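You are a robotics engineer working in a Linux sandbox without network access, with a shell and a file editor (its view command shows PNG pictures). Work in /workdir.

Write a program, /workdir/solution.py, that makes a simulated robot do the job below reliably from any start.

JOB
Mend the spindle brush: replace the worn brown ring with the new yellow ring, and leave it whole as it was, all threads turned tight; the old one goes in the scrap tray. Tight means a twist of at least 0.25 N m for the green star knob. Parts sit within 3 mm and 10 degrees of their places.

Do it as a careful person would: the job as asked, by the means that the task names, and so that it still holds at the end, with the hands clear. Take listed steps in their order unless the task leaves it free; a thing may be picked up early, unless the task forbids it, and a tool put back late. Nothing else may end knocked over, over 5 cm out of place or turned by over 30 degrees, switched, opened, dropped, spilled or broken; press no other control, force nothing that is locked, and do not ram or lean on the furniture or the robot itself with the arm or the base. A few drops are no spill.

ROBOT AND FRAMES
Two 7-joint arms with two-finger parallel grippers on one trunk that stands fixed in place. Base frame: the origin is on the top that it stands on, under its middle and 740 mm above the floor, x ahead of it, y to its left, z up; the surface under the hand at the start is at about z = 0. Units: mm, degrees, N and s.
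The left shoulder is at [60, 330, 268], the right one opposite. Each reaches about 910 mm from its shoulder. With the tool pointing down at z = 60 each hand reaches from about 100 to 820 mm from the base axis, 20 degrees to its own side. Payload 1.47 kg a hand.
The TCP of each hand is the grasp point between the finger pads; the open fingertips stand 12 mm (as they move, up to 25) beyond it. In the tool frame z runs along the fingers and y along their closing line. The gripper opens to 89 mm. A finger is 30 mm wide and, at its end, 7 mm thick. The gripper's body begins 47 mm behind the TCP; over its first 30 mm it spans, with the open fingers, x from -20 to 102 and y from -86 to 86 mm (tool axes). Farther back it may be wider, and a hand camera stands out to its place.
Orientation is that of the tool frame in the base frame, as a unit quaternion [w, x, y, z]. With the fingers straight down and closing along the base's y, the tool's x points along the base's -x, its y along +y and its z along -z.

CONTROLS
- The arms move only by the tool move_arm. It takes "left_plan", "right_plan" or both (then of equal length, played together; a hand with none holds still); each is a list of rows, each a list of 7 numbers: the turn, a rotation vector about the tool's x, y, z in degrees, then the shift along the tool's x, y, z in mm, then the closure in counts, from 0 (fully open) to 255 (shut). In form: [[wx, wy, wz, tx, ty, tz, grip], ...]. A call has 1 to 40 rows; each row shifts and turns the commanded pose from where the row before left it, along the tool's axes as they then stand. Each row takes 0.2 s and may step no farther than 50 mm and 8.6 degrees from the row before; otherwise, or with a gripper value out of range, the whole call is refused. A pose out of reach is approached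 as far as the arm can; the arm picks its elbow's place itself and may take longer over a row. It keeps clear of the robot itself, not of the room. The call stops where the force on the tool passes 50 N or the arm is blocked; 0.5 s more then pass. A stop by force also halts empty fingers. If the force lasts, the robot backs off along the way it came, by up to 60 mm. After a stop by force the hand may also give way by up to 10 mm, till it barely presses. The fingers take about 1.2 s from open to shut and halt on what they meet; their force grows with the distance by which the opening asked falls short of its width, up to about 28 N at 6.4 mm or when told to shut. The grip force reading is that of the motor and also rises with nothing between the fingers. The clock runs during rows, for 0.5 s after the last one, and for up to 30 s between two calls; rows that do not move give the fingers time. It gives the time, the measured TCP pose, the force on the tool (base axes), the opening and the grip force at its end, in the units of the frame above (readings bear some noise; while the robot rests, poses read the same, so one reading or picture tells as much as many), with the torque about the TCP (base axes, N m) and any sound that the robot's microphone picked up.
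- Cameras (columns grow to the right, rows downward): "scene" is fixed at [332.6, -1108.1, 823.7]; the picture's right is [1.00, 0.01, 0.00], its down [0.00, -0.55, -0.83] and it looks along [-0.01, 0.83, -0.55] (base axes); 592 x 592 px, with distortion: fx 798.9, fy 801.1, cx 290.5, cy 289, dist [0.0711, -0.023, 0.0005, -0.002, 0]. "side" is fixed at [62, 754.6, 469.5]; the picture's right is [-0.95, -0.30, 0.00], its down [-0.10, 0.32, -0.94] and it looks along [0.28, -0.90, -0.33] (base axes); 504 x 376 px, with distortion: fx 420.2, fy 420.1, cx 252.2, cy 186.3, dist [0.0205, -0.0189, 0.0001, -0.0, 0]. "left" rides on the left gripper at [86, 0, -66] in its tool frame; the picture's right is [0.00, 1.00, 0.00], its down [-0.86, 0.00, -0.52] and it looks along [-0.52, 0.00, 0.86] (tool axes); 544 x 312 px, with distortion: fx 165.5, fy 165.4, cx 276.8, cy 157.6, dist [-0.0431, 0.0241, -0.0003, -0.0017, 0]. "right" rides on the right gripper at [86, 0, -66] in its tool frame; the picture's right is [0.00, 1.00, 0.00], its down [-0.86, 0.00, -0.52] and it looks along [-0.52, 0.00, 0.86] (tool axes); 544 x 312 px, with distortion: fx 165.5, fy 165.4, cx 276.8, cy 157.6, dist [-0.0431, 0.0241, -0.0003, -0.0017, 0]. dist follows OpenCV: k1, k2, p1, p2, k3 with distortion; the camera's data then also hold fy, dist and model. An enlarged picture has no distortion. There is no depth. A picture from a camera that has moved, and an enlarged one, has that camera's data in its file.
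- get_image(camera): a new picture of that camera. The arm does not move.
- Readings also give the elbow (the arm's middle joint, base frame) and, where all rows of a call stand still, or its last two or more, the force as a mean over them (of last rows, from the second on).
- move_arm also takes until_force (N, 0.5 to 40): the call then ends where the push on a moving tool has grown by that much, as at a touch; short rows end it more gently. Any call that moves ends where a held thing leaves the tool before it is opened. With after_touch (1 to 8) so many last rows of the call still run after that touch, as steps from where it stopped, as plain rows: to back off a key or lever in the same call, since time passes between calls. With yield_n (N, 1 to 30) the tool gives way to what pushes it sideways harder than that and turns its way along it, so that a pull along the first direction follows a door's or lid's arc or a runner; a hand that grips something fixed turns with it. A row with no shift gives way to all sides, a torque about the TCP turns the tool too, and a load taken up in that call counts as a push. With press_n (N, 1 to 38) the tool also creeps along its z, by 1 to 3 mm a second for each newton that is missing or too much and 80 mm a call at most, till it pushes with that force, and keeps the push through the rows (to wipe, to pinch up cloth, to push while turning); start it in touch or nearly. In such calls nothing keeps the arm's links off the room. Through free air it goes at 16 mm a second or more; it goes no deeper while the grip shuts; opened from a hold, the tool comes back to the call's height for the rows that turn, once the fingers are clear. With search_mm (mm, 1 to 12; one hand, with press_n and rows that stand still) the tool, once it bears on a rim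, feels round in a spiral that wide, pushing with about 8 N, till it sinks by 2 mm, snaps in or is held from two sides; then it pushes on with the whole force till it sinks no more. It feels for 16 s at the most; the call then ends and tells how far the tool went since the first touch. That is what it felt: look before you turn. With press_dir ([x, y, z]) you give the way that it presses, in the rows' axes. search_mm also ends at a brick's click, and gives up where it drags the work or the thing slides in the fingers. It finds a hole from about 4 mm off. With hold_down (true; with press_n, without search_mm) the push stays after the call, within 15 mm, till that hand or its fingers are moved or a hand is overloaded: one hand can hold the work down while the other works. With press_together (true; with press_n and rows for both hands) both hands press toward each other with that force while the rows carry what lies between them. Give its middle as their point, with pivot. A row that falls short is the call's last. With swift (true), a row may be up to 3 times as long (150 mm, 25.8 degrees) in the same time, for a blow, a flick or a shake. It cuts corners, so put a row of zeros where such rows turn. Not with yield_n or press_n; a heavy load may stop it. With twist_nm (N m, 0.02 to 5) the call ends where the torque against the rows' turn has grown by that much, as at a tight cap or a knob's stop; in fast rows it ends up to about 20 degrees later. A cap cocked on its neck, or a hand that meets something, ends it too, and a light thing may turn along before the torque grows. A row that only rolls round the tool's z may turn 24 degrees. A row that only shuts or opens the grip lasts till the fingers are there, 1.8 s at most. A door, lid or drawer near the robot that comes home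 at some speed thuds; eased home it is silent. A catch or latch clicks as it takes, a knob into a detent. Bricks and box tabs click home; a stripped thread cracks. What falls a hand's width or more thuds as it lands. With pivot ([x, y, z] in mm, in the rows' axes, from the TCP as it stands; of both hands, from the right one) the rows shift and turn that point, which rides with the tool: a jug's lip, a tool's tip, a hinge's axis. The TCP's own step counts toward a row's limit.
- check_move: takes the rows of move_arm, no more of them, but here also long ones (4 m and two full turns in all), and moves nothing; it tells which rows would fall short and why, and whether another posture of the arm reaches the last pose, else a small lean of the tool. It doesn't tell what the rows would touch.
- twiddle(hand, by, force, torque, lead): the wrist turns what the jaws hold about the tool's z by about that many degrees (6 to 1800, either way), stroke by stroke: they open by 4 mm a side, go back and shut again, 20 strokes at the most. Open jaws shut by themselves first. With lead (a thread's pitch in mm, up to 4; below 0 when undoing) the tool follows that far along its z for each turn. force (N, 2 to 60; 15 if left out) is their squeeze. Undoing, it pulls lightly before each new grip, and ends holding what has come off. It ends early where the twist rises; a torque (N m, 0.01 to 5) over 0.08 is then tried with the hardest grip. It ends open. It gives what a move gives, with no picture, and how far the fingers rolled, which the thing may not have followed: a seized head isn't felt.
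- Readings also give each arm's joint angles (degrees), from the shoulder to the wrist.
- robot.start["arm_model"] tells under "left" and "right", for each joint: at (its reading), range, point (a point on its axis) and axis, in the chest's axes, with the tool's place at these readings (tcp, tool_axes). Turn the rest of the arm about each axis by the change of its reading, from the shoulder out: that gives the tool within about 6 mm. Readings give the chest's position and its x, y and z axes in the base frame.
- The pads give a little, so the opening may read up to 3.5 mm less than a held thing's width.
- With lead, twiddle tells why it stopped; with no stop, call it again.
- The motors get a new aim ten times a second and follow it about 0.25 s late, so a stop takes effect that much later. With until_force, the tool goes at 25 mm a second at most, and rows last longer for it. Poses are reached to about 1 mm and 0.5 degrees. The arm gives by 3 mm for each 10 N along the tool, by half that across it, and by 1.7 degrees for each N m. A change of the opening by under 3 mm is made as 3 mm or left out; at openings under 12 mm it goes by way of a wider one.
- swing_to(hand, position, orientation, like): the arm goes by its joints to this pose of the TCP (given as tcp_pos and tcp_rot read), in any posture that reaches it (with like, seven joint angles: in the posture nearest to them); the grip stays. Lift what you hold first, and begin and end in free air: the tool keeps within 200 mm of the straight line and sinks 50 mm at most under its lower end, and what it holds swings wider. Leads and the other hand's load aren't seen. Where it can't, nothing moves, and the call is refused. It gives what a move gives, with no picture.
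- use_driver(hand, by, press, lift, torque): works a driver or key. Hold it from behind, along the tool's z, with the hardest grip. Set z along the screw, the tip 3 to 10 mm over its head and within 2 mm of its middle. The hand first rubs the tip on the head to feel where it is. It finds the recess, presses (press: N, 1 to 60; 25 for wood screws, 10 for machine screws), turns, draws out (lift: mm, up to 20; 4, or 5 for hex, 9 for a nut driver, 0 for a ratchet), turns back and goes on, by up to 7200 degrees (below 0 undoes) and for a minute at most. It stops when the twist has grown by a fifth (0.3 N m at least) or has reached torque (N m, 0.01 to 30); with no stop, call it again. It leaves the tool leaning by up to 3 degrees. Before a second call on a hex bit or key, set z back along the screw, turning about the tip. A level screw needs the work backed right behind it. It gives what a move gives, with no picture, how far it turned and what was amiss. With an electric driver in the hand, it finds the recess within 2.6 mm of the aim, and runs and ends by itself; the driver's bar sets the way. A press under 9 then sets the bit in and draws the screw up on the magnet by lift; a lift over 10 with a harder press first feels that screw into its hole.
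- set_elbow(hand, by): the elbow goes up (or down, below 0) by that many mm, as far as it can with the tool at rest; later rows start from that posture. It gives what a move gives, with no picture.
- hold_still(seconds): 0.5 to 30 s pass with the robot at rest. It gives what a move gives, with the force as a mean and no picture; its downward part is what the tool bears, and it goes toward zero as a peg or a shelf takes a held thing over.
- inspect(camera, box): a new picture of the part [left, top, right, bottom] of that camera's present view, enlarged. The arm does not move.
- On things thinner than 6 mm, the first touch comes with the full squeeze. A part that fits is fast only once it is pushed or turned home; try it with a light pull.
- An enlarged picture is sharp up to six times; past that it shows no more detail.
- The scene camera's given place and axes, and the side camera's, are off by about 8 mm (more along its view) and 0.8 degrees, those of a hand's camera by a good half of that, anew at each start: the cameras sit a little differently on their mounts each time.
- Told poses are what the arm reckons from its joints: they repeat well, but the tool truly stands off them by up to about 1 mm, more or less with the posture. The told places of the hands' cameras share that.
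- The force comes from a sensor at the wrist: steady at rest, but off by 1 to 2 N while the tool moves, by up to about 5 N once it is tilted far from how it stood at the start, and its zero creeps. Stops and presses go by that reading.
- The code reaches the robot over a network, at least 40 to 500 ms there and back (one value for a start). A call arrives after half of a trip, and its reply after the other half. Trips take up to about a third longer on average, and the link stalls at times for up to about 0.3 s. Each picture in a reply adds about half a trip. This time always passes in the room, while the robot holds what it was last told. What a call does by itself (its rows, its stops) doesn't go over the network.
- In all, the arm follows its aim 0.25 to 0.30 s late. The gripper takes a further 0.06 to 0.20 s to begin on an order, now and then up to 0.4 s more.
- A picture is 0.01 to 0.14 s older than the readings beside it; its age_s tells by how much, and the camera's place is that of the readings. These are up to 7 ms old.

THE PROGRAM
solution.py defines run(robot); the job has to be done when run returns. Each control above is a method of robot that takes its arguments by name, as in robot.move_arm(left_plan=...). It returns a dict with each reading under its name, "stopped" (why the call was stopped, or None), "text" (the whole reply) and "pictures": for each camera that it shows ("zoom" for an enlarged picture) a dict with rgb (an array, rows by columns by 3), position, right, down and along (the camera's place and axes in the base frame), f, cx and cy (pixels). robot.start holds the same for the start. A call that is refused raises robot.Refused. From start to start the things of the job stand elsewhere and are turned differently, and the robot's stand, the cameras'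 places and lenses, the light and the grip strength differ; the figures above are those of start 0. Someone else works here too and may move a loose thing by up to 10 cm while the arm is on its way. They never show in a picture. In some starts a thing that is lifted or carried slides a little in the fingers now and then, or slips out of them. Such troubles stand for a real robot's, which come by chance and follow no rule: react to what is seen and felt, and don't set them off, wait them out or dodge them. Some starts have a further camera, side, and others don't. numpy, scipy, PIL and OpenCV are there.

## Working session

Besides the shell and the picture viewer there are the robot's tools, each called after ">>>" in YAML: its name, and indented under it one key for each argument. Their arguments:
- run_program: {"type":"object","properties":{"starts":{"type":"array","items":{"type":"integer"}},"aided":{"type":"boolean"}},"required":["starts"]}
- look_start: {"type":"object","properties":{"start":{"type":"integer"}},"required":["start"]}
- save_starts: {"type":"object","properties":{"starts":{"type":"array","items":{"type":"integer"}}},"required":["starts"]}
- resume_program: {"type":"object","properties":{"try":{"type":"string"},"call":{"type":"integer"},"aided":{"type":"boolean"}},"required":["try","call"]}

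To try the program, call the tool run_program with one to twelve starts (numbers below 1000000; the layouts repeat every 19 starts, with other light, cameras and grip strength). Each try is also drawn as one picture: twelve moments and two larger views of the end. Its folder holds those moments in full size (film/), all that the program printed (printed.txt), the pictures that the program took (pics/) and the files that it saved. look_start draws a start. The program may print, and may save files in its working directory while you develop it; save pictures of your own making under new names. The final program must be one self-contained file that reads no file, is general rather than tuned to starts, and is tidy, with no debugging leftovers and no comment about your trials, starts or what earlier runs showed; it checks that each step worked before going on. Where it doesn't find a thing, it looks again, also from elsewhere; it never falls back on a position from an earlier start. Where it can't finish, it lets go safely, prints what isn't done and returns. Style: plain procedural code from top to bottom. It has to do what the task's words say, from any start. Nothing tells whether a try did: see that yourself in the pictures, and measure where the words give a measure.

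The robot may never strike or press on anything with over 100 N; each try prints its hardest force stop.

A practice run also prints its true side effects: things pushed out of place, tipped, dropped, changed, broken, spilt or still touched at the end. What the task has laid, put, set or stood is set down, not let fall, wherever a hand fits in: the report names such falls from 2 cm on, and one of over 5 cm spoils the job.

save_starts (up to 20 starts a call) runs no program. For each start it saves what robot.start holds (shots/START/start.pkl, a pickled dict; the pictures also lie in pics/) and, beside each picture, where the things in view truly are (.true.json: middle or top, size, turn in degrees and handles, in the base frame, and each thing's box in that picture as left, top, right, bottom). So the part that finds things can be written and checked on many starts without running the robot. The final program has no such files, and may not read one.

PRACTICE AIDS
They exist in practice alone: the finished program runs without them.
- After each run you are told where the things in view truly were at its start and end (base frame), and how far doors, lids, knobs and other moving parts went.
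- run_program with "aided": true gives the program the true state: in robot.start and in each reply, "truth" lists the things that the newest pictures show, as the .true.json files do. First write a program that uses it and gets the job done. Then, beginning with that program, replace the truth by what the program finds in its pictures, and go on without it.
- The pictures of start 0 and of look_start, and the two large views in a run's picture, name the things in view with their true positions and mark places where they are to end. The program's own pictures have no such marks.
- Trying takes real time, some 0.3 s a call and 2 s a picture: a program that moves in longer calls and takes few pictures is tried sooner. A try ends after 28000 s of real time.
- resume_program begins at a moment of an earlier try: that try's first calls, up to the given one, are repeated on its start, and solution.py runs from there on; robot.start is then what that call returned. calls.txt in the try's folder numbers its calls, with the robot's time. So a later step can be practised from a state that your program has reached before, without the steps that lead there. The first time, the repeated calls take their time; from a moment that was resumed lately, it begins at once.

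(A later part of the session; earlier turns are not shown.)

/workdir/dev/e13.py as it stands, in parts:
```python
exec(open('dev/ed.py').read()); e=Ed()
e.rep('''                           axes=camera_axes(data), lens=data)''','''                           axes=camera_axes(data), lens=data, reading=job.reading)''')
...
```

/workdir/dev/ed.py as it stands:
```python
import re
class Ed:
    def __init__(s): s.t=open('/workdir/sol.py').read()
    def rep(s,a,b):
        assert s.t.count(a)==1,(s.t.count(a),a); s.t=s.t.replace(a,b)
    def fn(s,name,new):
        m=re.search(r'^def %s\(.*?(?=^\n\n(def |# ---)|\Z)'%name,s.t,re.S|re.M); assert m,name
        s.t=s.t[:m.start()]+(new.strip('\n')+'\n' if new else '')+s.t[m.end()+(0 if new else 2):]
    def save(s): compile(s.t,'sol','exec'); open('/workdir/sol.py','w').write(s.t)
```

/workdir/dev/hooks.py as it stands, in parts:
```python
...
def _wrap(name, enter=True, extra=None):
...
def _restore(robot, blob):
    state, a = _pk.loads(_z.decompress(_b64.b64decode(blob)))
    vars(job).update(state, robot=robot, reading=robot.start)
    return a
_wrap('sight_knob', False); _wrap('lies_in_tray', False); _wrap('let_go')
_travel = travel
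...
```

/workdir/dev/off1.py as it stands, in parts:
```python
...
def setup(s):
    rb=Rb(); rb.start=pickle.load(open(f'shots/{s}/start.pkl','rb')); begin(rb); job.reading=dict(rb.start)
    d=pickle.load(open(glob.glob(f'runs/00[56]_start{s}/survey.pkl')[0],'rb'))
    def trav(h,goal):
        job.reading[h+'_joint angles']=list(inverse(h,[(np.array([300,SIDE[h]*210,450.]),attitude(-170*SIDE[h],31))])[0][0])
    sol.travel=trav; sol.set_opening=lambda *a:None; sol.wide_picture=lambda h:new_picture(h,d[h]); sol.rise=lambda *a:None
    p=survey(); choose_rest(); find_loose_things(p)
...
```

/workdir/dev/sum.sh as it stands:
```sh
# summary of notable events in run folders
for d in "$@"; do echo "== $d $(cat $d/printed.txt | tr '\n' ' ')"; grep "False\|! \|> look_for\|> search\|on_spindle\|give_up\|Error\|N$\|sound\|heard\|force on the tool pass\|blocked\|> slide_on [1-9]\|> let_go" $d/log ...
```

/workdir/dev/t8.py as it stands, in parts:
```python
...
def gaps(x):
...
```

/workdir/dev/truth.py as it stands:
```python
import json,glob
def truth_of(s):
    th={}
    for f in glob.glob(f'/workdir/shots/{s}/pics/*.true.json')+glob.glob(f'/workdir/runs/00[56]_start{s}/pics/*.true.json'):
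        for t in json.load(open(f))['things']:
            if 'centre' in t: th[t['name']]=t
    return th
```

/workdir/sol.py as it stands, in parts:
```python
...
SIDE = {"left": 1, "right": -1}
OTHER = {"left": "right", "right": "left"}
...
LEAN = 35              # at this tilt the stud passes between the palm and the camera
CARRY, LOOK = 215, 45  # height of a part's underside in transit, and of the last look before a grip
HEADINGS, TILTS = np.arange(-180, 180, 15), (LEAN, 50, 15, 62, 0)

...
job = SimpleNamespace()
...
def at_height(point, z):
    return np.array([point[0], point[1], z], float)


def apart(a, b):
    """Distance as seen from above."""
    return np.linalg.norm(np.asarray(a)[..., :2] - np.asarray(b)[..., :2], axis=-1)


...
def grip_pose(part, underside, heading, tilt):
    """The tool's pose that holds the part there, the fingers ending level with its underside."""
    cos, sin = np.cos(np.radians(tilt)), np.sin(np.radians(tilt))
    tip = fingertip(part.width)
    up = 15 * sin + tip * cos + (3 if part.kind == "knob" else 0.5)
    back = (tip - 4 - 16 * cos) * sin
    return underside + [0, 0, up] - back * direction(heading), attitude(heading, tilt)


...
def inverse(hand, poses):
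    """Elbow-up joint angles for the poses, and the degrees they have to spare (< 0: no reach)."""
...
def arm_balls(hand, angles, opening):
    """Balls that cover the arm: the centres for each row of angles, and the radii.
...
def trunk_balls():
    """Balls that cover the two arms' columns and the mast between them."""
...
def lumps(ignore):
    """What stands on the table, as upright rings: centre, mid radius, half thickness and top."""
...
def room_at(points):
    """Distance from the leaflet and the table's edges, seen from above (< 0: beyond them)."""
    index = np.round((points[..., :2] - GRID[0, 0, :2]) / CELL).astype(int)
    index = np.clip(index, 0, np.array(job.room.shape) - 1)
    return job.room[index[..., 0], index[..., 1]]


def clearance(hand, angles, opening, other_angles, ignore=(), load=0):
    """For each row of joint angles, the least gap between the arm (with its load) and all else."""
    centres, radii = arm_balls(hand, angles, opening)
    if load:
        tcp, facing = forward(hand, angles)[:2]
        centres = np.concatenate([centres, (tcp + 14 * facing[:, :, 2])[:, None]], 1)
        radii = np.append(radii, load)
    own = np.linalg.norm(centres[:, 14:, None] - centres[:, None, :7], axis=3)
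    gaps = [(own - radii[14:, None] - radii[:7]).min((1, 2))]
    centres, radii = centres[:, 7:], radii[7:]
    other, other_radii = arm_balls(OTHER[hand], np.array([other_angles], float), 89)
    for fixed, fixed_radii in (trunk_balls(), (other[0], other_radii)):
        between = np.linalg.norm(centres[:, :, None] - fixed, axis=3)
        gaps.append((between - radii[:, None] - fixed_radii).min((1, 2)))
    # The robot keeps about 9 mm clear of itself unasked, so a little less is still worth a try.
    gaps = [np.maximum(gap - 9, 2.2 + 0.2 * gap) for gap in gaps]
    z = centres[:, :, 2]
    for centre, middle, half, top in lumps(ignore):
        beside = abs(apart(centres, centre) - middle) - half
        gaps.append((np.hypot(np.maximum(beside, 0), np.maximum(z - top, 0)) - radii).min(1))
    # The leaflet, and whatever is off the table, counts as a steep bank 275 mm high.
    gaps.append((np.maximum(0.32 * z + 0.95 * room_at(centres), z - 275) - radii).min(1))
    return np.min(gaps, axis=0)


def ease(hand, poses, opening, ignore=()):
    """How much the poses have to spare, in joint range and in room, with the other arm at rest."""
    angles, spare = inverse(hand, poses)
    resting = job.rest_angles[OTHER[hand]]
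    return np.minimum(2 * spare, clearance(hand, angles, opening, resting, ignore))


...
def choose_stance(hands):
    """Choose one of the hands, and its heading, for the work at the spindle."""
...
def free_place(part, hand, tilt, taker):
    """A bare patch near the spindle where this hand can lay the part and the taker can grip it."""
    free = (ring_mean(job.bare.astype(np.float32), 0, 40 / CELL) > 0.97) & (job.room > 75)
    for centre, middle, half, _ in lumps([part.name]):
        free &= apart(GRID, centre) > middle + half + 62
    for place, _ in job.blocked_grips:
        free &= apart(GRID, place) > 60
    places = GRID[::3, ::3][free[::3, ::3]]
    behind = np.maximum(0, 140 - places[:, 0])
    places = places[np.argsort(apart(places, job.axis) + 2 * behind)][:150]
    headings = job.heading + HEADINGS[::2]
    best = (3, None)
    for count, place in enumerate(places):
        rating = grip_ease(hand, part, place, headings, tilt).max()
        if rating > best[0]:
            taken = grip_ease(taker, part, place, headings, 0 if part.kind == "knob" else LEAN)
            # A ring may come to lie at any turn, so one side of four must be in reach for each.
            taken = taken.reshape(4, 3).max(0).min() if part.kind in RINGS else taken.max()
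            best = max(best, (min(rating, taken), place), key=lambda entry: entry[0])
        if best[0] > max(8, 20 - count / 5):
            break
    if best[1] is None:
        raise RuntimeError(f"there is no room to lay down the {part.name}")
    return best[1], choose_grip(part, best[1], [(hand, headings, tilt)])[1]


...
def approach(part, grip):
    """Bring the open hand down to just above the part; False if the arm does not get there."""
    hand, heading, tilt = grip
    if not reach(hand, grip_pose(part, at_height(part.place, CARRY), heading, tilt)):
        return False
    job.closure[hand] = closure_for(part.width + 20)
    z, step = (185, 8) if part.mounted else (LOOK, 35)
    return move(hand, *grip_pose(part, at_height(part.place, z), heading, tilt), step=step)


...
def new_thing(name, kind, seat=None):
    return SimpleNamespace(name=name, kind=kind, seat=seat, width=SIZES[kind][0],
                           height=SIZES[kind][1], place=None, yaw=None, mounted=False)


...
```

```bash
cd /workdir; sh dev/sum.sh runs/017_start*; for s in 32 33; do grep "free_place\|spot" runs/017_start$s/log.txt | cut -c1-170; tail -30 runs/017_start$s/log.txt | grep -v "likeness\|> rest" | cut -c1-170; done
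```

```text
== runs/017_start31 The brush is mended and the worn ring is in the scrap tray. 
== runs/017_start32 Stopped: there is no room to grip the upper spacer. Not done: the brush is not whole; the knob is not tight. 
 470.9 > look_for upper spacer left ([208. 424. 0.])
 475.4 > search upper spacer left ([208. 424. 0.])
 475.4 ! take RuntimeError('there is no room to grip the upper spacer')
 475.4 ! put_on RuntimeError('there is no room to grip the upper spacer')
 475.4 > let_go
== runs/017_start33 Stopped: there is no room to grip the flange. Not done: the brush is not whole; the knob is not tight. 
 587.9 > look_for flange left ([232. 304. 0.])
 592.9 > search flange left ([232. 304. 0.])
 592.9 ! take RuntimeError('there is no room to grip the flange')
 592.9 ! put_on RuntimeError('there is no room to grip the flange')
 592.9 > let_go
== runs/017_start40 The brush is mended and the worn ring is in the scrap tray. 
 481.7 > look_for upper white ring right ([ 304. -224. 0.])
 486.3 > search upper white ring right ([ 304. -224. 0.])
== runs/017_start43 The brush is mended and the worn ring is in the scrap tray. 
== runs/017_start44 The brush is mended and the worn ring is in the scrap tray. 
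== runs/017_start47 The brush is mended and the worn ring is in the scrap tray. 
 578.3 > look_for flange left
 583.7 > search flange left ()
== runs/017_start49 The brush is mended and the worn ring is in the scrap tray. 
  13.6  < spot pic scrap tray = True [487.5 451.    0. ]
  13.6  < spot pic yellow ring = True [76. 92.  0.]
  77.1  < spot pic scrap tray = True [484.  447.5   0. ]
  77.1  < spot pic yellow ring = True [79.5 88.5  0. ]
 171.6     < free_place knob left 0 left = ([400. 304.   0.],150) 
 195.9   < free_place flange left 35 left = ([280. 376.   0.],-90) 
 236.2   < free_place upper white ring left 35 left = ([184. 136.   0.],30) 
 261.1   < free_place upper spacer left 35 left = ([208. 424.   0.],150) 
 288.4   < free_place lower white ring left 35 left = ([280. 472.   0.],120) 
 315.2   < free_place lower spacer left 35 left = ([352. 544.   0.],90) 
 475.4      < spot pic upper spacer ([208. 424.   0.]) = True [145.  374.5   0. ]
 462.1     . 234 mo l [284.9 248.5 128.6] F [-0.9  0.8  0.9] Mz -0.04 w 56.0 J 46 -18 -4 155 -27 71 149 stopped in row 6 (left hand): the force on the tool changed by as 
 463.3     . 235 mo l [285.1 248.3 128.6] F [-0.6  0.7  0.6] Mz -0.03 w 56.0 J 46 -18 -4 154 -27 71 149 stopped in row 2 (left hand): the force on the tool changed by as 
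 463.3    < lower left [284.6 248.6 123. ] _ 5 = 5.60 
 464.8    . 236 mo l [285.1 248.3 128.5] F [-0.3  0.7  0.1] Mz -0.02 w 74.8 J 46 -18 -4 155 -27 71 149 
 467.1    . 237 mo l [285.2 248.7 242.9] F [-0.7  0.6  0.2] Mz -0.06 w 74.8 J 47 -29 -2 143 -25 92 141 
 467.1   < slide_on = True 
 467.1  > put_on upper spacer
 467.1   > take upper spacer 
 467.1    < choose_grip upper spacer [208. 424.   0.] ((left,_,35),(left,_,35),(right,_,35),(left,_,50)) = (left,135,35) 
 469.2    . 238 sw l [210.4 421.4 243.9] F [-1.1  0.8  0.7] Mz -0.02 w 74.8 J 0 -45 2 153 -22 98 139 
 470.9    . 239 mo l [211.2 421.1  74.8] F [-0.7  0.9  1. ] Mz 0.03 w 48.0 J -4 -23 2 169 -27 62 152 
 470.9    . 240 inspect
 470.9    < measure pic upper spacer [208. 424.   0.] 35 = None 
 470.9    > look_for upper spacer left ([208. 424.   0.])
 472.2     . 241 mo l [211.4 420.7  74.5] F [-1.1  0.8  1. ] Mz 0.0 w 48.0 J -4 -23 2 170 -27 62 152 
 475.4     . 242 mo l [211.7 419.9 243. ] F [-1.3  0.8  0.4] Mz -0.02 w 48.0 J 0 -44 2 153 -22 97 139 
 475.4     > search upper spacer left ([208. 424.   0.])
 475.4      . 243 get_image
 475.4      < spot pic upper spacer ([208. 424.   0.]) = True [145.  374.5   0. ]
 475.4     < search = True 
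 475.4    < choose_grip upper spacer [145.  374.5   0. ] ((left,_,35),(left,_,35),(right,_,35),(left,_,50)) = None 
 475.4    ! take RuntimeError('there is no room to grip the upper spacer')
 475.4   ! put_on RuntimeError('there is no room to grip the upper spacer')
 475.4  > let_go
 477.9   . 244 mo l [211.8 419.9 243.3] F [-1.2  0.9  0.5] Mz -0.01 w 79.9 J 0 -44 2 153 -22 98 139 
 479.1   . 245 mo r [ 302.9 -190.1  450.4] F [ 0.5  0.3 -0.1] Mz 0.03 w 79.9 J 30 -32 0 109 0 103 0 
 479.1  END
  14.1  < spot pic scrap tray = True [249.5 472.    0. ]
  14.1  < spot pic yellow ring = True [ 72.5 179.5   0. ]
 100.8  < spot pic scrap tray = True [249.5 465.    0. ]
 100.8  < spot pic yellow ring = True [ 69. 176.   0.]
 209.4     < free_place knob left 0 left = ([328. 112.   0.],-270) 
 239.1   < free_place flange left 35 left = ([232. 304.   0.],-120) 
 265.6   < free_place upper white ring left 35 left = ([232.  40.   0.],-150) 
 291.9   < free_place upper spacer left 35 left = ([136.  64.   0.],-180) 
 320.4   < free_place lower white ring left 35 left = ([328.  16.   0.],-120) 
 348.6   < free_place lower spacer left 35 left = ([160. -32.   0.],-120) 
 592.9      < spot pic flange ([232. 304.   0.]) = True [143.5 275.    0. ]
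 578.5     . 266 mo l [225.  181.4 154.9] F [ 0.5 -0.5  0.6] Mz -0.08 w 56.0 J 13 -26 4 156 26 78 -147 stopped in row 6 (left hand): the force on the tool changed by as m
 580.0     . 267 mo l [225.  181.4 154.9] F [ 0.7 -0.3  0.2] Mz -0.09 w 56.0 J 13 -26 4 156 26 78 -147 stopped in row 3 (left hand): the force on the tool changed by as m
 580.0    < lower left [224.1 181.8 149.7] _ 5 = 5.20 
 581.8    . 268 mo l [224.9 181.4 154.8] F [ 0.9 -0.7 -0.5] Mz -0.08 w 74.4 J 13 -26 4 156 26 78 -147 
 583.8    . 269 mo l [223.8 180.9 242.9] F [ 0.5 -0.7 -0.6] Mz -0.07 w 74.4 J 13 -33 2 146 24 93 -140 
 583.8   < slide_on = True 
 583.8  > put_on flange
 583.8   > take flange 
 583.8    < choose_grip flange [232. 304.   0.] ((left,_,35),(left,_,35),(right,_,35),(left,_,50)) = (left,-105,35) 
 585.9    . 270 sw l [233.3 307.8 243.6] F [ 1.2 -1.6 -0.5] Mz -0.13 w 74.4 J -32 -48 1 155 25 99 -137 
 587.9    . 271 mo l [233.3 307.3  74. ] F [ 1.2 -1.4 -0.8] Mz -0.12 w 60.5 J -28 -25 4 172 32 62 -152 
 587.9    . 272 inspect
 587.9    < measure pic flange [232. 304.   0.] 35 = None 
 587.9    > look_for flange left ([232. 304.   0.])
 589.6     . 273 mo l [233.3 307.3  74. ] F [ 1.2 -1.2 -0.6] Mz -0.11 w 60.5 J -27 -26 4 172 32 62 -152 
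 592.9     . 274 mo l [232.8 307.6 243.3] F [ 1.4 -1.3 -0.5] Mz -0.14 w 60.5 J -30 -47 1 155 25 98 -138 
 592.9     > search flange left ([232. 304.   0.])
 592.9      . 275 get_image
 592.9      < spot pic flange ([232. 304.   0.]) = True [143.5 275.    0. ]
 592.9     < search = True 
 592.9    < choose_grip flange [143.5 275.    0. ] ((left,_,35),(left,_,35),(right,_,35),(left,_,50)) = None 
 592.9    ! take RuntimeError('there is no room to grip the flange')
 592.9   ! put_on RuntimeError('there is no room to grip the flange')
 592.9  > let_go
 595.6   . 276 mo l [232.9 307.7 243.2] F [ 1.2 -1.4 -0.6] Mz -0.13 w 80.3 J -30 -47 1 155 25 98 -138 
 596.9   . 277 mo r [ 331.  -257.6  449.8] F [0.  0.9 0.1] Mz 0.01 w 80.9 J 14 -32 1 109 0 103 0 
 596.9  END
```

View /workdir/runs/017_start33/film.png

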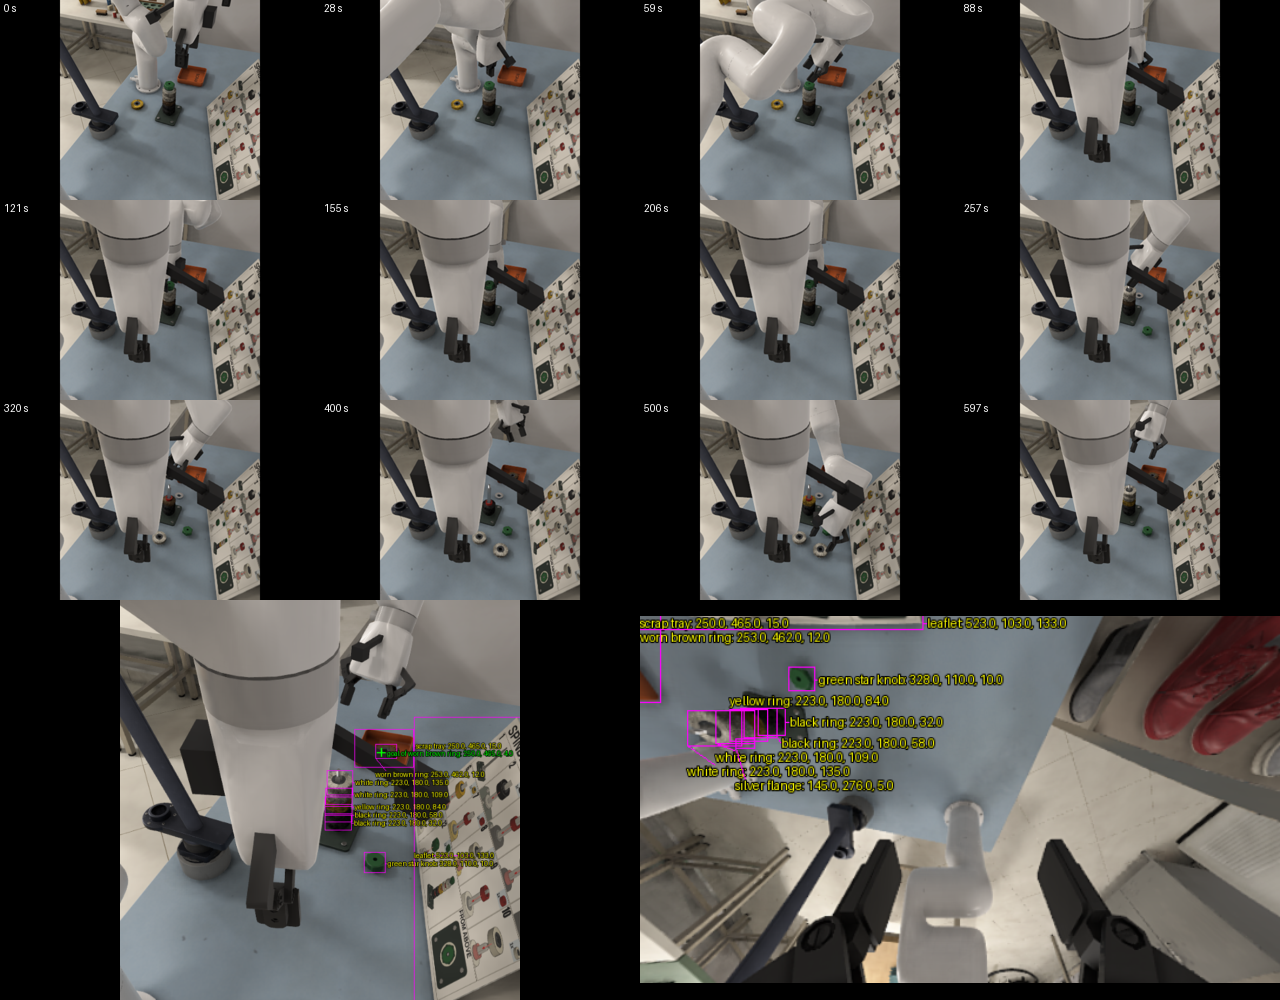

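```bash
cd /workdir && cat > dev/t13.py <<'EOF'
import sys; sys.path.insert(0,'/workdir'); sys.path.insert(0,'/workdir/dev')
from off1 import *
np.set_printoptions(precision=0,suppress=True,linewidth=250)
def parts(hand, poses, opening, ignore):
    angles, spare = inverse(hand, poses)
    centres, radii = arm_balls(hand, angles, opening)
    own = np.linalg.norm(centres[:, 14:, None] - centres[:, None, :7], axis=3)
    own=(own - radii[14:, None] - radii[:7]).min((1, 2))
    centres, radii = centres[:, 7:], radii[7:]
    other, other_radii = arm_balls(OTHER[hand], np.array([job.rest_angles[OTHER[hand]]], float), 89)
    g=[spare,own]
    for fixed, fixed_radii in (trunk_balls(), (other[0], other_radii)):
        between = np.linalg.norm(centres[:, :, None] - fixed, axis=3)
        g.append((between - radii[:, None] - fixed_radii).min((1, 2)))
    z = centres[:, :, 2]; l=[]
    for centre, middle, half, top in lumps(ignore):
        beside = abs(apart(centres, centre) - middle) - half
        l.append((np.hypot(np.maximum(beside, 0), np.maximum(z - top, 0)) - radii).min(1))
    g.append(np.min(l,0)); g.append((np.maximum(0.32 * z + 0.95 * room_at(centres), z - 275) - radii).min(1))
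    return np.array(g).T, angles
for s,p,kind in ((14,(145,276),'flange'),(13,(146,377),'spacer'),(2,(160,-340),'yellow'),(2,(111,-237),'yellow')):
    setup(s); choose_stance(SIDE); part=new_thing('x',kind); job.yellow.place=None; print('layout',s,job.axis,p,kind)
    for hand in SIDE:
      for tilt in (-30,-15,0,15,35,50,62,72):
        for hs in ((0,),(0,45),(0,45,120,215)):
            poses=[grip_pose(part,at_height(p,z),h,tilt) for h in HEADINGS for z in hs]
            e=ease(hand,poses,part.width+20).reshape(24,-1)
            i=e.min(1).argmax(); j=e[i].argmin()
            g,a=parts(hand,[poses[i*len(hs)+j]],part.width+20,())
            if e[i,j]>-1: print(hand,tilt,len(hs),'h',HEADINGS[i],'z',hs[j],'ease %.1f'%e[i,j],'spare,own,trunk,other,lumps,bank',g[0],a[0])
EOF
python3 dev/t13.py
```

```text
layout 14 [228. 179.   0.] (145, 276) flange
left 35 1 h -180 z 0 ease 1.5 spare,own,trunk,other,lumps,bank [  2.  78.  -4. 446.   2. 107.] [  15.  -15.    0.  173.   10.   56. -173.]
left 35 2 h -180 z 0 ease 1.5 spare,own,trunk,other,lumps,bank [  2.  78.  -4. 446.   2. 107.] [  15.  -15.    0.  173.   10.   56. -173.]
left 35 4 h -180 z 0 ease 1.5 spare,own,trunk,other,lumps,bank [  2.  78.  -4. 446.   2. 107.] [  15.  -15.    0.  173.   10.   56. -173.]
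left 50 1 h -165 z 0 ease -0.7 spare,own,trunk,other,lumps,bank [ -0.  98.   2. 454.   2.  80.] [   2.    3.    0.  163.   15.   63. -175.]
left 50 2 h -165 z 0 ease -0.7 spare,own,trunk,other,lumps,bank [ -0.  98.   2. 454.   2.  80.] [   2.    3.    0.  163.   15.   63. -175.]
left 50 4 h -165 z 0 ease -0.7 spare,own,trunk,other,lumps,bank [ -0.  98.   2. 454.   2.  80.] [   2.    3.    0.  163.   15.   63. -175.]
right -15 1 h -15 z 0 ease 1.2 spare,own,trunk,other,lumps,bank [ 34. 318.  -0.  -5.   7. 125.] [78. 42.  0. 92. 21. 46. 78.]
right 35 1 h -180 z 0 ease 1.5 spare,own,trunk,other,lumps,bank [ 37. 322.  -4.  36.   2. 107.] [  71.   52.    0.   77.   35.   69. -128.]
right 35 2 h -180 z 0 ease 1.5 spare,own,trunk,other,lumps,bank [ 37. 322.  -4.  36.   2. 107.] [  71.   52.    0.   77.   35.   69. -128.]
right 50 1 h -180 z 0 ease 3.3 spare,own,trunk,other,lumps,bank [ 25. 322.  10.  61.   3.  47.] [  66.   61.    0.   65.   45.   83. -132.]
right 50 2 h -180 z 0 ease 3.3 spare,own,trunk,other,lumps,bank [ 25. 322.  10.  61.   3.  47.] [  66.   61.    0.   65.   45.   83. -132.]
layout 13 [285. 251.   0.] (146, 377) spacer
left -30 1 h 30 z 0 ease 9.7 spare,own,trunk,other,lumps,bank [  5.  67.  21. 430.  12.  54.] [-29. -15.   0. 176.   0.  49.   0.]
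left -30 2 h 30 z 0 ease 9.7 spare,own,trunk,other,lumps,bank [  5.  67.  21. 430.  12.  54.] [-29. -15.   0. 176.   0.  49.   0.]
left -30 4 h 30 z 0 ease 9.7 spare,own,trunk,other,lumps,bank [  5.  67.  21. 430.  12.  54.] [-29. -15.   0. 176.   0.  49.   0.]
left 35 1 h -180 z 0 ease 0.8 spare,own,trunk,other,lumps,bank [  1.  78.  -7. 428.   2.  72.] [-13. -15.   0. 173.  -9.  56. 174.]
left 35 2 h -180 z 0 ease 0.8 spare,own,trunk,other,lumps,bank [  1.  78.  -7. 428.   2.  72.] [-13. -15.   0. 173.  -9.  56. 174.]
left 35 4 h -180 z 0 ease 0.8 spare,own,trunk,other,lumps,bank [  1.  78.  -7. 428.   2.  72.] [-13. -15.   0. 173.  -9.  56. 174.]
layout 2 [ 222. -127.    0.] (160, -340) yellow
left -30 1 h 0 z 0 ease 15.3 spare,own,trunk,other,lumps,bank [  8. 321.  26.  35.  17. 193.] [72. 69.  0. 48. 29. 76. 62.]
left -30 2 h 0 z 0 ease 15.3 spare,own,trunk,other,lumps,bank [  8. 321.  26.  35.  17. 193.] [72. 69.  0. 48. 29. 76. 62.]
left -30 4 h 15 z 215 ease 0.3 spare,own,trunk,other,lumps,bank [ 14. 323.  14. -10. 137. 228.] [71. 46.  0. 54. 30. 83. 82.]
left 35 1 h -150 z 0 ease 1.3 spare,own,trunk,other,lumps,bank [ 39. 320.  -4.  24.   1. 196.] [  72.   52.    0.   79.   46.   51. -108.]
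left 35 2 h -150 z 0 ease 1.3 spare,own,trunk,other,lumps,bank [ 39. 320.  -4.  24.   1. 196.] [  72.   52.    0.   79.   46.   51. -108.]
left 35 4 h -165 z 0 ease 0.5 spare,own,trunk,other,lumps,bank [ 25. 323.  -9.  39.   9. 203.] [  71.   59.    0.   65.   39.   65. -114.]
left 50 1 h -165 z 0 ease 8.5 spare,own,trunk,other,lumps,bank [ 19. 322.  18.  87.  13. 157.] [  66.   65.    0.   59.   52.   75. -122.]
left 50 2 h -165 z 0 ease 8.5 spare,own,trunk,other,lumps,bank [ 19. 322.  18.  87.  13. 157.] [  66.   65.    0.   59.   52.   75. -122.]
left 50 4 h -165 z 215 ease 1.8 spare,own,trunk,other,lumps,bank [ 13. 321.  18.  -2. 131. 198.] [  65.   50.    0.   53.   49.   89. -106.]
left 62 1 h -165 z 0 ease 12.4 spare,own,trunk,other,lumps,bank [ 10. 320.  21. 102.  16. 112.] [  63.   73.    0.   50.   60.   84. -125.]
left 62 2 h -165 z 0 ease 12.4 spare,own,trunk,other,lumps,bank [ 10. 320.  21. 102.  16. 112.] [  63.   73.    0.   50.   60.   84. -125.]
left 62 4 h -165 z 215 ease 2.0 spare,own,trunk,other,lumps,bank [ 13. 320.  22.  -1. 119. 176.] [  62.   54.    0.   53.   60.   93. -110.]
left 72 1 h -150 z 0 ease 5.5 spare,own,trunk,other,lumps,bank [ 33. 320.  15. 112.  10.  86.] [  62.   64.    0.   73.   79.   76. -135.]
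left 72 2 h -150 z 0 ease 5.5 spare,own,trunk,other,lumps,bank [ 33. 320.  15. 112.  10.  86.] [  62.   64.    0.   73.   79.   76. -135.]
left 72 4 h -150 z 215 ease 1.9 spare,own,trunk,other,lumps,bank [ 40. 318.  15.  -2. 106. 155.] [  61.   40.    0.   80.   75.   80. -119.]
right -30 1 h 0 z 0 ease 10.0 spare,own,trunk,other,lumps,bank [  5.  67.  26. 497.  17. 199.] [ -3. -14.   0. 176.  -2.  48.  -1.]
right -30 2 h 0 z 0 ease 10.0 spare,own,trunk,other,lumps,bank [  5.  67.  26. 497.  17. 199.] [ -3. -14.   0. 176.  -2.  48.  -1.]
right -30 4 h 0 z 0 ease 10.0 spare,own,trunk,other,lumps,bank [  5.  67.  26. 497.  17. 199.] [ -3. -14.   0. 176.  -2.  48.  -1.]
right 35 1 h -150 z 0 ease 1.3 spare,own,trunk,other,lumps,bank [  2.  74.  -4. 453.   1. 196.] [ 13. -15.   0. 174. -12.  55. 173.]
right 35 2 h -150 z 0 ease 1.3 spare,own,trunk,other,lumps,bank [  2.  74.  -4. 453.   1. 196.] [ 13. -15.   0. 174. -12.  55. 173.]
right 35 4 h -150 z 0 ease 1.3 spare,own,trunk,other,lumps,bank [  2.  74.  -4. 453.   1. 196.] [ 13. -15.   0. 174. -12.  55. 173.]
right 50 1 h -135 z 0 ease -0.7 spare,own,trunk,other,lumps,bank [ -0. 101.  -2. 411.  -1. 180.] [ 26.   3.   0. 164. -16.  63. 175.]
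right 50 2 h -135 z 0 ease -0.7 spare,own,trunk,other,lumps,bank [ -0. 101.  -2. 411.  -1. 180.] [ 26.   3.   0. 164. -16.  63. 175.]
right 50 4 h -135 z 0 ease -0.7 spare,own,trunk,other,lumps,bank [ -0. 101.  -2. 411.  -1. 180.] [ 26.   3.   0. 164. -16.  63. 175.]
layout 2 [ 222. -127.    0.] (111, -237) yellow
left -15 1 h 90 z 0 ease 3.2 spare,own,trunk,other,lumps,bank [  3. 296.   5.   9.   5. 124.] [ 85.  30.   0. 120.   5.  15. 170.]
left -15 2 h 75 z 45 ease 1.1 spare,own,trunk,other,lumps,bank [ 11. 298.   5.  -6.  35. 138.] [ 84.  25.   0. 119.  13.  23. 147.]
left 35 1 h -165 z 0 ease 0.7 spare,own,trunk,other,lumps,bank [ 40. 310.   3.  38.   1. 158.] [  74.   38.    0.  103.   47.   52. -125.]
left 35 2 h -165 z 0 ease 0.7 spare,own,trunk,other,lumps,bank [ 40. 310.   3.  38.   1. 158.] [  74.   38.    0.  103.   47.   52. -125.]
left 50 1 h -105 z 0 ease 7.3 spare,own,trunk,other,lumps,bank [ 14. 275.  25.  66.   7. 136.] [  82.   28.    0.  123.  136.   26. -154.]
left 50 2 h -105 z 0 ease 7.3 spare,own,trunk,other,lumps,bank [ 14. 275.  25.  66.   7. 136.] [  82.   28.    0.  123.  136.   26. -154.]
left 62 1 h -75 z 0 ease -0.4 spare,own,trunk,other,lumps,bank [  2. 262. -13.  86.   8. 102.] [  88.   29.    0.  131. -162.   42.  173.]
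left 62 2 h -75 z 0 ease -0.4 spare,own,trunk,other,lumps,bank [  2. 262. -13.  86.   8. 102.] [  88.   29.    0.  131. -162.   42.  173.]
left 62 4 h -105 z 45 ease -0.8 spare,own,trunk,other,lumps,bank [ 14. 250.  33.  47.  -1. 146.] [  78.   22.    0.  131.  141.   39. -161.]
left 72 1 h -180 z 0 ease -0.9 spare,own,trunk,other,lumps,bank [ 28. 322.   3.  91.  -1. 109.] [  62.   66.    0.   68.   57.   96. -141.]
left 72 2 h -180 z 0 ease -0.9 spare,own,trunk,other,lumps,bank [ 28. 322.   3.  91.  -1. 109.] [  62.   66.    0.   68.   57.   96. -141.]
right -30 1 h 90 z 0 ease 5.0 spare,own,trunk,other,lumps,bank [  5.  63.  14. 275.   5. 120.] [ 75. -14.   0. 176. -10.  48.  -6.]
right -30 2 h 90 z 45 ease 4.8 spare,own,trunk,other,lumps,bank [  6.  68.  13. 272.  31. 135.] [ 76. -29.   0. 175.  -8.  63.  -9.]
right -30 4 h 90 z 45 ease 4.8 spare,own,trunk,other,lumps,bank [  6.  68.  13. 272.  31. 135.] [ 76. -29.   0. 175.  -8.  63.  -9.]
right 35 1 h -90 z 0 ease 1.8 spare,own,trunk,other,lumps,bank [  1.  83.  -1. 255.   8. 124.] [ 76. -13.   0. 172. -10.  55. 174.]
right 35 2 h -90 z 0 ease 1.8 spare,own,trunk,other,lumps,bank [  1.  83.  -1. 255.   8. 124.] [ 76. -13.   0. 172. -10.  55. 174.]
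right 35 4 h -90 z 0 ease 1.8 spare,own,trunk,other,lumps,bank [  1.  83.  -1. 255.   8. 124.] [ 76. -13.   0. 172. -10.  55. 174.]
right 50 1 h -165 z 0 ease -0.6 spare,own,trunk,other,lumps,bank [ -0. 102.   5. 383.   4. 166.] [  33.    4.    0.  162.   15.   63. -175.]
right 50 2 h -165 z 0 ease -0.6 spare,own,trunk,other,lumps,bank [ -0. 102.   5. 383.   4. 166.] [  33.    4.    0.  162.   15.   63. -175.]
right 50 4 h -165 z 0 ease -0.6 spare,own,trunk,other,lumps,bank [ -0. 102.   5. 383.   4. 166.] [  33.    4.    0.  162.   15.   63. -175.]
```

```bash
cd /workdir && python3 - <<'EOF'
exec(open('dev/ed.py').read()); e=Ed()
e.rep("up = 15 * sin + tip","up = 15 * abs(sin) + tip")
e.save()
EOF
cat > dev/t14.py <<'EOF'
import sys; sys.path.insert(0,'/workdir'); sys.path.insert(0,'/workdir/dev')
from off1 import *
np.set_printoptions(precision=0,suppress=True,linewidth=250)
s=int(sys.argv[1]); kind=sys.argv[2]; setup(s); choose_stance(SIDE); print('layout',s,job.axis,job.hand,job.heading,'yellow',job.yellow.place,'tray',job.tray.place,kind)
sg=np.sign(job.axis[1]); job.yellow.place=None; part=new_thing('x',kind)
ys=sg*np.arange(80,460,25); print('     ',*['%8d'%y for y in ys])
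for hs in ((0,45,120,215),(0,45)):
  for x in range(10,260,25):
    row=[]
    for y in ys:
        p=np.array([x,y,0.])
        if apart(p,(60,sg*330))<76+part.width/2 or apart(p,job.axis)<55+part.width/2 or apart(p,job.tray.place)<75+part.width/2 or apart(p,(0,0))<55+part.width/2: row.append('       .'); continue
        b=(-99,)
        for t in (35,-30,50,15,-15,62,0):
          for h in SIDE:
            if b[0]>8: break
            e=ease(h,[grip_pose(part,at_height(p,z),hd,t) for hd in HEADINGS for z in hs],part.width+20).reshape(24,-1).min(1).max()
            b=max(b,(e,h[0],t))
        row.append('%3.0f%s%3d '%(min(99,b[0]),b[1],b[2]) if b[0]<8 else '    %s%3d'%b[1:])
    print('%5d'%x,*row,flush=True)
  print()
EOF
python3 dev/t14.py 14 flange > /tmp/o2 & python3 dev/t14.py 2 yellow > /tmp/o11; wait; cat /tmp/o2 /tmp/o11
```

```text
layout 14 [228. 179.   0.] left -150 yellow [ 83. 176.   0.] tray [256. 462.   0.] flange
            80      105      130      155      180      205      230      255      280      305      330      355      380      405      430      455
   10   3l  0      r 35     l 35     l 35     l 35     l 35     l-30        .        .        .        .        .        .        .   4l 50      l 35
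   35   4l-15      l 35     l 35     l 35     l 35     l 35     l-30        .        .        .        .        .        .        .     l-30     l 35
   60     l 35     l 35     l 35     l 35     l 35     l 35     l-30        .        .        .        .        .        .        .     l-30     l 35
   85     l 35     l 35     l 35     l 35     l 35     l 35     l-30        .        .        .        .        .        .        .     l-30     l 35
  110     l 35     l 35     l 35     l 35     l 35     l 35     l-30        .        .        .        .        .        .        .     l-30     l 35
  135     l 35     l 35     l 35     l 35     l 50   6l 50    3l 50    2l 35         .        .        .        .        .     l-30     l-30     l-30
  160     l 35     l 35   8r-30         .        .        .  -6r 62    0l 50      l-30     l-30     l-30   4l-30      l-30   3l-30   -5l-30   -6l-30 
  185     l 35     l-30        .        .        .        .        .  -1l 50    7l 35      l 35     l 35     l 35  -2l-30         .        .        .
  210     l 35     l 50        .        .        .        .        .   1l 35    7l 35      l 35     l 35   3l-30         .        .        .        .
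  235     l 35        .        .        .        .        .        .   3l 50      l 35     l 35     l 35   2l-15         .        .        .        .

   10     r-30     r 35     l 35     l 35     l 35     l 35     l-30        .        .        .        .        .        .        .   4l 50      l 35
   35     r-15     l 35     l 35     l 35     l 35     l 35     l-30        .        .        .        .        .        .        .     l-30     l 35
   60     l 35     l 35     l 35     l 35     l 35     l 35     l-30        .        .        .        .        .        .        .     l-30     l 35
   85     l 35     l 35     l 35     l 35     l 35     l 35     l-30        .        .        .        .        .        .        .     l-30     l 35
  110     l 35     l 35     l 35     l 35     l 35     l 35     l-30        .        .        .        .        .        .        .     l-30     l 35
  135     l 35     l 35     l 35     l 35     r 35   6r 50    5r-15    2l 35         .        .        .        .        .     l-30     l-30     l-30
  160     l 35     l 35   8r-30         .        .        .   0r-30    2r-15      l-30     l-30     l-30   4l-30      l-30   3l-30   -5l-30   -6l-30 
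  185     l 35     l-30        .        .        .        .        .  -1l 50    7l 35      l 35     l 35     l 35  -2l-30         .        .        .
  210     l 35     l 50        .        .        .        .        .   3l 50    7l 35      l 35     l 35   3l-30         .        .        .        .
  235     l 35        .        .        .        .        .        .   3l 50      l 35     l 35     l 35   2l-15         .        .        .        .

layout 2 [ 222. -127.    0.] left -150 yellow [ 111. -237.    0.] tray [250. 154.   0.] yellow
           -80     -105     -130     -155     -180     -205     -230     -255     -280     -305     -330     -355     -380     -405     -430     -455
   10        .     r  0     r 35     l 35     r 35     r 35     r-30        .        .        .        .        .        .        .     r-30     r 35
   35     l-15     l-30     r-30     r 35     r 35     r 35        .        .        .        .        .        .        .        .        .     r 35
   60     l-15     l 15     l 35     r 35     r 35     r 35        .        .        .        .        .        .        .        .        .     r 35
   85     l 35     l 15     l 35     r 35     r 35     r 35        .        .        .        .        .        .        .        .        .     r 35
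  110     l 15     l 15     r 35     r 35     r 35     r 35     r-30        .        .        .        .        .        .        .     r-30     r 35
  135   8l-30      r 35     r 35     r 50   8r 50    5r 50      r 35     r-30        .        .        .        .        .     r-30     r 35     r 35
  160        .        .        .        .        .  -1l  0    7r 35      r 35     r-30        .        .        .     r-30     r 35     r 35     r 35
  185        .        .        .        .        .  -3l-15    7r-15      r 35     r 35     r 35     r 35     r 35     r 35     l 35     r 35     r 35
  210        .        .        .        .        .        .     r 35     r 35     r 35     l 35     l 35     l 35     l 35     l 35     r 35     r 35
  235        .        .        .        .        .        .     r 35     l 35     l 35     l 35     l 35     l 35     l 35     l 35     l 35     r 35

   10        .     l-30     l 35     l 35     l 35     l 35     l-30        .        .        .        .        .        .        .     r-30     r 35
   35     l-15     l-30     l 35     l 35     l 35     l 35        .        .        .        .        .        .        .        .        .     r 35
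   60     l-15     l 35     l 35     l 35     l 35     l 35        .        .        .        .        .        .        .        .        .     r 35
   85     l 35     l 35     l 35     l 35     l 35     l 35        .        .        .        .        .        .        .        .        .     r 35
  110     l 15     l 35     l 35     l 35     l 35     l 35     r-30        .        .        .        .        .        .        .     r-30     r 35
  135   8l-30      r 35     l 35     l 35   8r 50      l-15     l 35     l-30        .        .        .        .        .     r-30     r 35     r 35
  160        .        .        .        .        .   2l 35      l-15     l 35     l-30        .        .        .     r-30     r 35     r 35     r 35
  185        .        .        .        .        .  -2l-15    8l-15      l 35     l 35     l 35     l 35     l 35     l 35     l 35     l 35     r 35
  210        .        .        .        .        .        .     r 35     l 35     l 35     l 35     l 35     l 35     l 35     l 35     l 35     r 35
  235        .        .        .        .        .        .     r 35     l 35     l 35     l 35     l 35     l 35     l 35     l 35     l 35     r 35
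```

```bash
cd /workdir && cat > dev/e14.py <<'EOF'
exec(open('dev/ed.py').read()); e=Ed()
e.rep("(LEAN, 50, 15, 62, 0)","(LEAN, -30, 50, 15, -15, 62, 0)")
e.rep('''    z, step = (185, 8) if part.mounted else (LOOK, 35)
''','''    z, step = (185, 8) if part.mounted else (LOOK - 2 * min(tilt, 0), 35)
''')
e.rep('''        gaps.append((np.hypot(np.maximum(beside, 0), np.maximum(z - top, 0)) - radii).min(1))
''','''        gap = (np.hypot(np.maximum(beside, 0), np.maximum(z - top, 0)) - radii).min(1)
        # The fingers are thinner than their balls, and feel their way past low things.
        gaps.append(np.maximum(gap, 3.4 + 0.2 * gap) if top < 40 else gap)
''')
e.rep('''    behind = np.maximum(0, 140 - places[:, 0])
    places = places[np.argsort(apart(places, job.axis) + 2 * behind)][:150]
''','''    column = np.minimum(apart(places, (60, 330)), apart(places, (60, -330)))
    cramped = np.maximum(0, 140 - places[:, 0]) + np.maximum(0, 220 - column)
    places = places[np.argsort(apart(places, job.axis) + 2 * cramped)][:150]
''')
e.save()
EOF
python3 dev/e14.py; cat dev/resume.py; ls runs/017_start32/*.pkl runs/017_start33/*.pkl; python3 dev/t14.py 14 flange | head -12
```

```text
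# usage: python3 dev/resume.py statefile body.py  -> solution.py
import sys,base64,zlib
blob=base64.b64encode(zlib.compress(open(sys.argv[1],'rb').read())).decode()
body=open(sys.argv[2]).read()
open('/workdir/solution.py','w').write(open('/workdir/sol.py').read()+open('/workdir/dev/hooks.py').read()+'\n_BLOB=%r\ndef _run(robot):\n    args=_restore(robot,_BLOB)\n'%blob+''.join('    '+l+'\n' for l in body.split('\n')))
runs/017_start32/state_052_unscrew_knob.pkl
runs/017_start32/state_098_take_off.pkl
runs/017_start32/state_113_take_off.pkl
runs/017_start32/state_129_take_off.pkl
runs/017_start32/state_141_take_off.pkl
runs/017_start32/state_154_take_off.pkl
runs/017_start32/state_166_scrap.pkl
runs/017_start32/state_181_put_on.pkl
runs/017_start32/state_204_put_on.pkl
runs/017_start32/state_221_put_on.pkl
runs/017_start32/state_237_put_on.pkl
runs/017_start33/state_052_unscrew_knob.pkl
runs/017_start33/state_098_take_off.pkl
runs/017_start33/state_110_take_off.pkl
runs/017_start33/state_123_take_off.pkl
runs/017_start33/state_135_take_off.pkl
runs/017_start33/state_148_take_off.pkl
runs/017_start33/state_160_scrap.pkl
runs/017_start33/state_176_put_on.pkl
runs/017_start33/state_201_put_on.pkl
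runs/017_start33/state_221_put_on.pkl
runs/017_start33/state_237_put_on.pkl
runs/017_start33/state_253_put_on.pkl
runs/017_start33/state_269_put_on.pkl
layout 14 [228. 179.   0.] left -150 yellow [ 83. 176.   0.] tray [256. 462.   0.] flange
            80      105      130      155      180      205      230      255      280      305      330      355      380      405      430      455
   10   3l  0      r 35     l 35     l 35     l 35     l 35     l-30        .        .        .        .        .        .        .   4l 35      l 35
   35   4l-15      l 35     l 35     l 35     l 35     l 35     l-30        .        .        .        .        .        .        .     l-30     l 35
   60     l 35     l 35     l 35     l 35     l 35     l 35     l-30        .        .        .        .        .        .        .     l-30     l 35
   85     l 35     l 35     l 35     l 35     l 35     l 35     l-30        .        .        .        .        .        .        .     l-30     l 35
  110     l 35     l 35     l 35     l 35     l 35     l 35     l-30        .        .        .        .        .        .        .     l-30     l 35
  135     l 35     l 35     l 35     l 35     l 50   6l 50    4l 50    3l 35         .        .        .        .        .     l-30     l-30     l-30
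  160     l 35     l 35   8r-30         .        .        .   2l 35    3l 35      l-30     l-30     l-30   4l-30      l-30   4l-30    2l-30    2l-30 
  185     l 35     l-30        .        .        .        .        .   2l 50    7l 35      l 35     l 35     l 35   3l-30         .        .        .
  210     l 35     l 50        .        .        .        .        .   3l 50    7l 35      l 35     l 35   4l-30         .        .        .        .
  235     l 35        .        .        .        .        .        .   4l 50      l 35     l 35     l 35   3l-30         .        .        .        .Traceback (most recent call last):
  File "/workdir/dev/t14.py", line 20, in <module>
    print('%5d'%x,*row,flush=True)
    ~~~~~^^^^^^^^^^^^^^^^^^^^^^^^^
BrokenPipeError: [Errno 32] Broken pipe
Exception ignored on flushing sys.stdout:
BrokenPipeError: [Errno 32] Broken pipe
```

```bash
cd /workdir && printf 'put_on(*args)\n_w("done")\n' > /tmp/body.py && python3 dev/resume.py runs/017_start33/state_269_put_on.pkl /tmp/body.py && sed -n 268,272p runs/017_start33/calls.txt | cut -c1-150
```

```text
268 581.8 s move_arm
269 583.8 s move_arm
270 585.9 s swing_to
271 587.9 s move_arm
272 588.2 s inspect
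```

>>> resume_program:
  try: "runs/017_start33"
  call: 269
  aided: true

```text
start 33: the program crashed; ended at 586 s after 2 calls; force stops 0; side effects: none; picture: runs/018_start33/film.png
truly, at the start (base frame, mm): black ring middle [223.0, 180.0, 32.0], turned -90.0 degrees; black ring middle [223.0, 180.0, 58.0], turned -90.0 degrees; yellow ring middle [71.0, 178.0, 8.0], turned -21.0 degrees; white ring middle [223.0, 180.0, 110.0], turned -90.0 degrees; white ring middle [223.0, 180.0, 136.0], turned -90.0 degrees; silver flange middle [223.0, 180.0, 149.0], turned -90.0 degrees; green star knob middle [223.0, 180.0, 164.0], turned -90.0 degrees; worn brown ring middle [223.0, 180.0, 84.0], turned -90.0 degrees; brush scrap top [250.0, 465.0, 4.0], turned -87.0 degrees; leaflet middle [523.0, 103.0, 133.0], turned -73.0 degrees; scrap tray middle [250.0, 465.0, 15.0], turned -87.0 degrees
truly, at the end (base frame, mm): black ring middle [223.0, 180.0, 32.0], turned -90.0 degrees; black ring middle [223.0, 180.0, 58.0], turned -90.0 degrees; yellow ring middle [223.0, 180.0, 84.0], turned 180.0 degrees; white ring middle [223.0, 180.0, 109.0], turned -91.0 degrees; white ring middle [223.0, 180.0, 135.0], turned -90.0 degrees; silver flange middle [159.0, 281.0, 5.0], turned -66.0 degrees; green star knob middle [328.0, 110.0, 10.0], turned -86.0 degrees; worn brown ring middle [253.0, 462.0, 12.0], turned 30.0 degrees; brush scrap top [250.0, 465.0, 4.0], turned -87.0 degrees; scrap tray middle [250.0, 465.0, 15.0], turned -87.0 degrees; leaflet middle [523.0, 103.0, 133.0], turned -73.0 degrees
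Traceback (most recent call last):
  File "solution.py", line 1356, in run
    try: _run(robot)
         ~~~~^^^^^^^
  File "solution.py", line 1363, in _run
    put_on(*args)
    ~~~~~~^^^^^^^
  File "solution.py", line 1341, in g
    return f(*a)
  File "solution.py", line 1302, in g
    try: r = f(*a, **k)
             ~^^^^^^^^^
  File "solution.py", line 1148, in put_on
    fetch_for_mounting(part)
    ~~~~~~~~~~~~~~~~~~^^^^^^
  File "solution.py", line 1128, in fetch_for_mounting
    take(part, grips_for_mounting)
    ~~~~^^^^^^^^^^^^^^^^^^^^^^^^^^
  File "solution.py", line 1302, in g
    try: r = f(*a, **k)
             ~^^^^^^^^^
  File "solution.py", line 901, in take
    found = measure(close_up(hand, planned + [0, 0, part.height], 110), part, planned, 35)
                    ~~~~~~~~^^^^^^^^^^^^^^^^^^^^^^^^^^^^^^^^^^^^^^^^^^
  File "solution.py", line 427, in close_up
    view = new_picture(hand, job.robot.start["pictures"][hand])
                             ~~~~~~~~~~~~~~~~~~~~~~~~~~~^^^^^^
KeyError: 'left'
```

```bash
cd /workdir && ls runs/017_start33/ runs/017_start33/pics | head -40; f=$(ls runs/017_start33/pics/*left.json | head -1); cat $f
```

```text
runs/017_start33/:
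calls.txt
film
film.png
log.txt
pics
printed.txt
solution.py
state_052_unscrew_knob.pkl
state_098_take_off.pkl
state_110_take_off.pkl
state_123_take_off.pkl
state_135_take_off.pkl
state_148_take_off.pkl
state_160_scrap.pkl
state_176_put_on.pkl
state_201_put_on.pkl
state_221_put_on.pkl
state_237_put_on.pkl
state_253_put_on.pkl
state_269_put_on.pkl

runs/017_start33/pics:
000_left.json
000_left.png
000_right.json
000_right.png
000_scene.json
000_scene.png
000_side.json
000_side.png
008_right.json
008_right.png
009_left.json
009_left.png
016_zoom.json
016_zoom.png
022_zoom.json
022_zoom.png
029_zoom.json
{"position": [261.8, 537.4, 448.8], "right": [-0.0, 1.0, -0.0008], "down": [0.8572, 0.0005, 0.5149], "along": [0.5149, -0.0006, -0.8572], "f": 165.5, "cx": 276.8, "cy": 157.6, "fy": 165.4, "dist": [-0.0431, 0.0241, -0.0003, -0.0017, 0], "model": "radial", "age_s": 0.045}
```

```bash
cd /workdir && python3 - <<'EOF'
s=open('dev/hooks.py').read()
s=s.replace("""    return a
_wrap('sight_knob'""","""    for h in SIDE:
        robot.start.setdefault('pictures', {}).setdefault(h, dict(rgb=np.zeros((312, 544, 3), 'uint8'), position=[0, 0, 0], right=[1, 0, 0], down=[0, 1, 0], along=[0, 0, 1], f=165.5, cx=276.8, cy=157.6, fy=165.4, dist=[-0.0431, 0.0241, -0.0003, -0.0017, 0]))
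    return a
_wrap('sight_knob'""")
open('dev/hooks.py','w').write(s)
EOF
python3 dev/resume.py runs/017_start33/state_269_put_on.pkl /tmp/body.py
```

```text
(no output)
```

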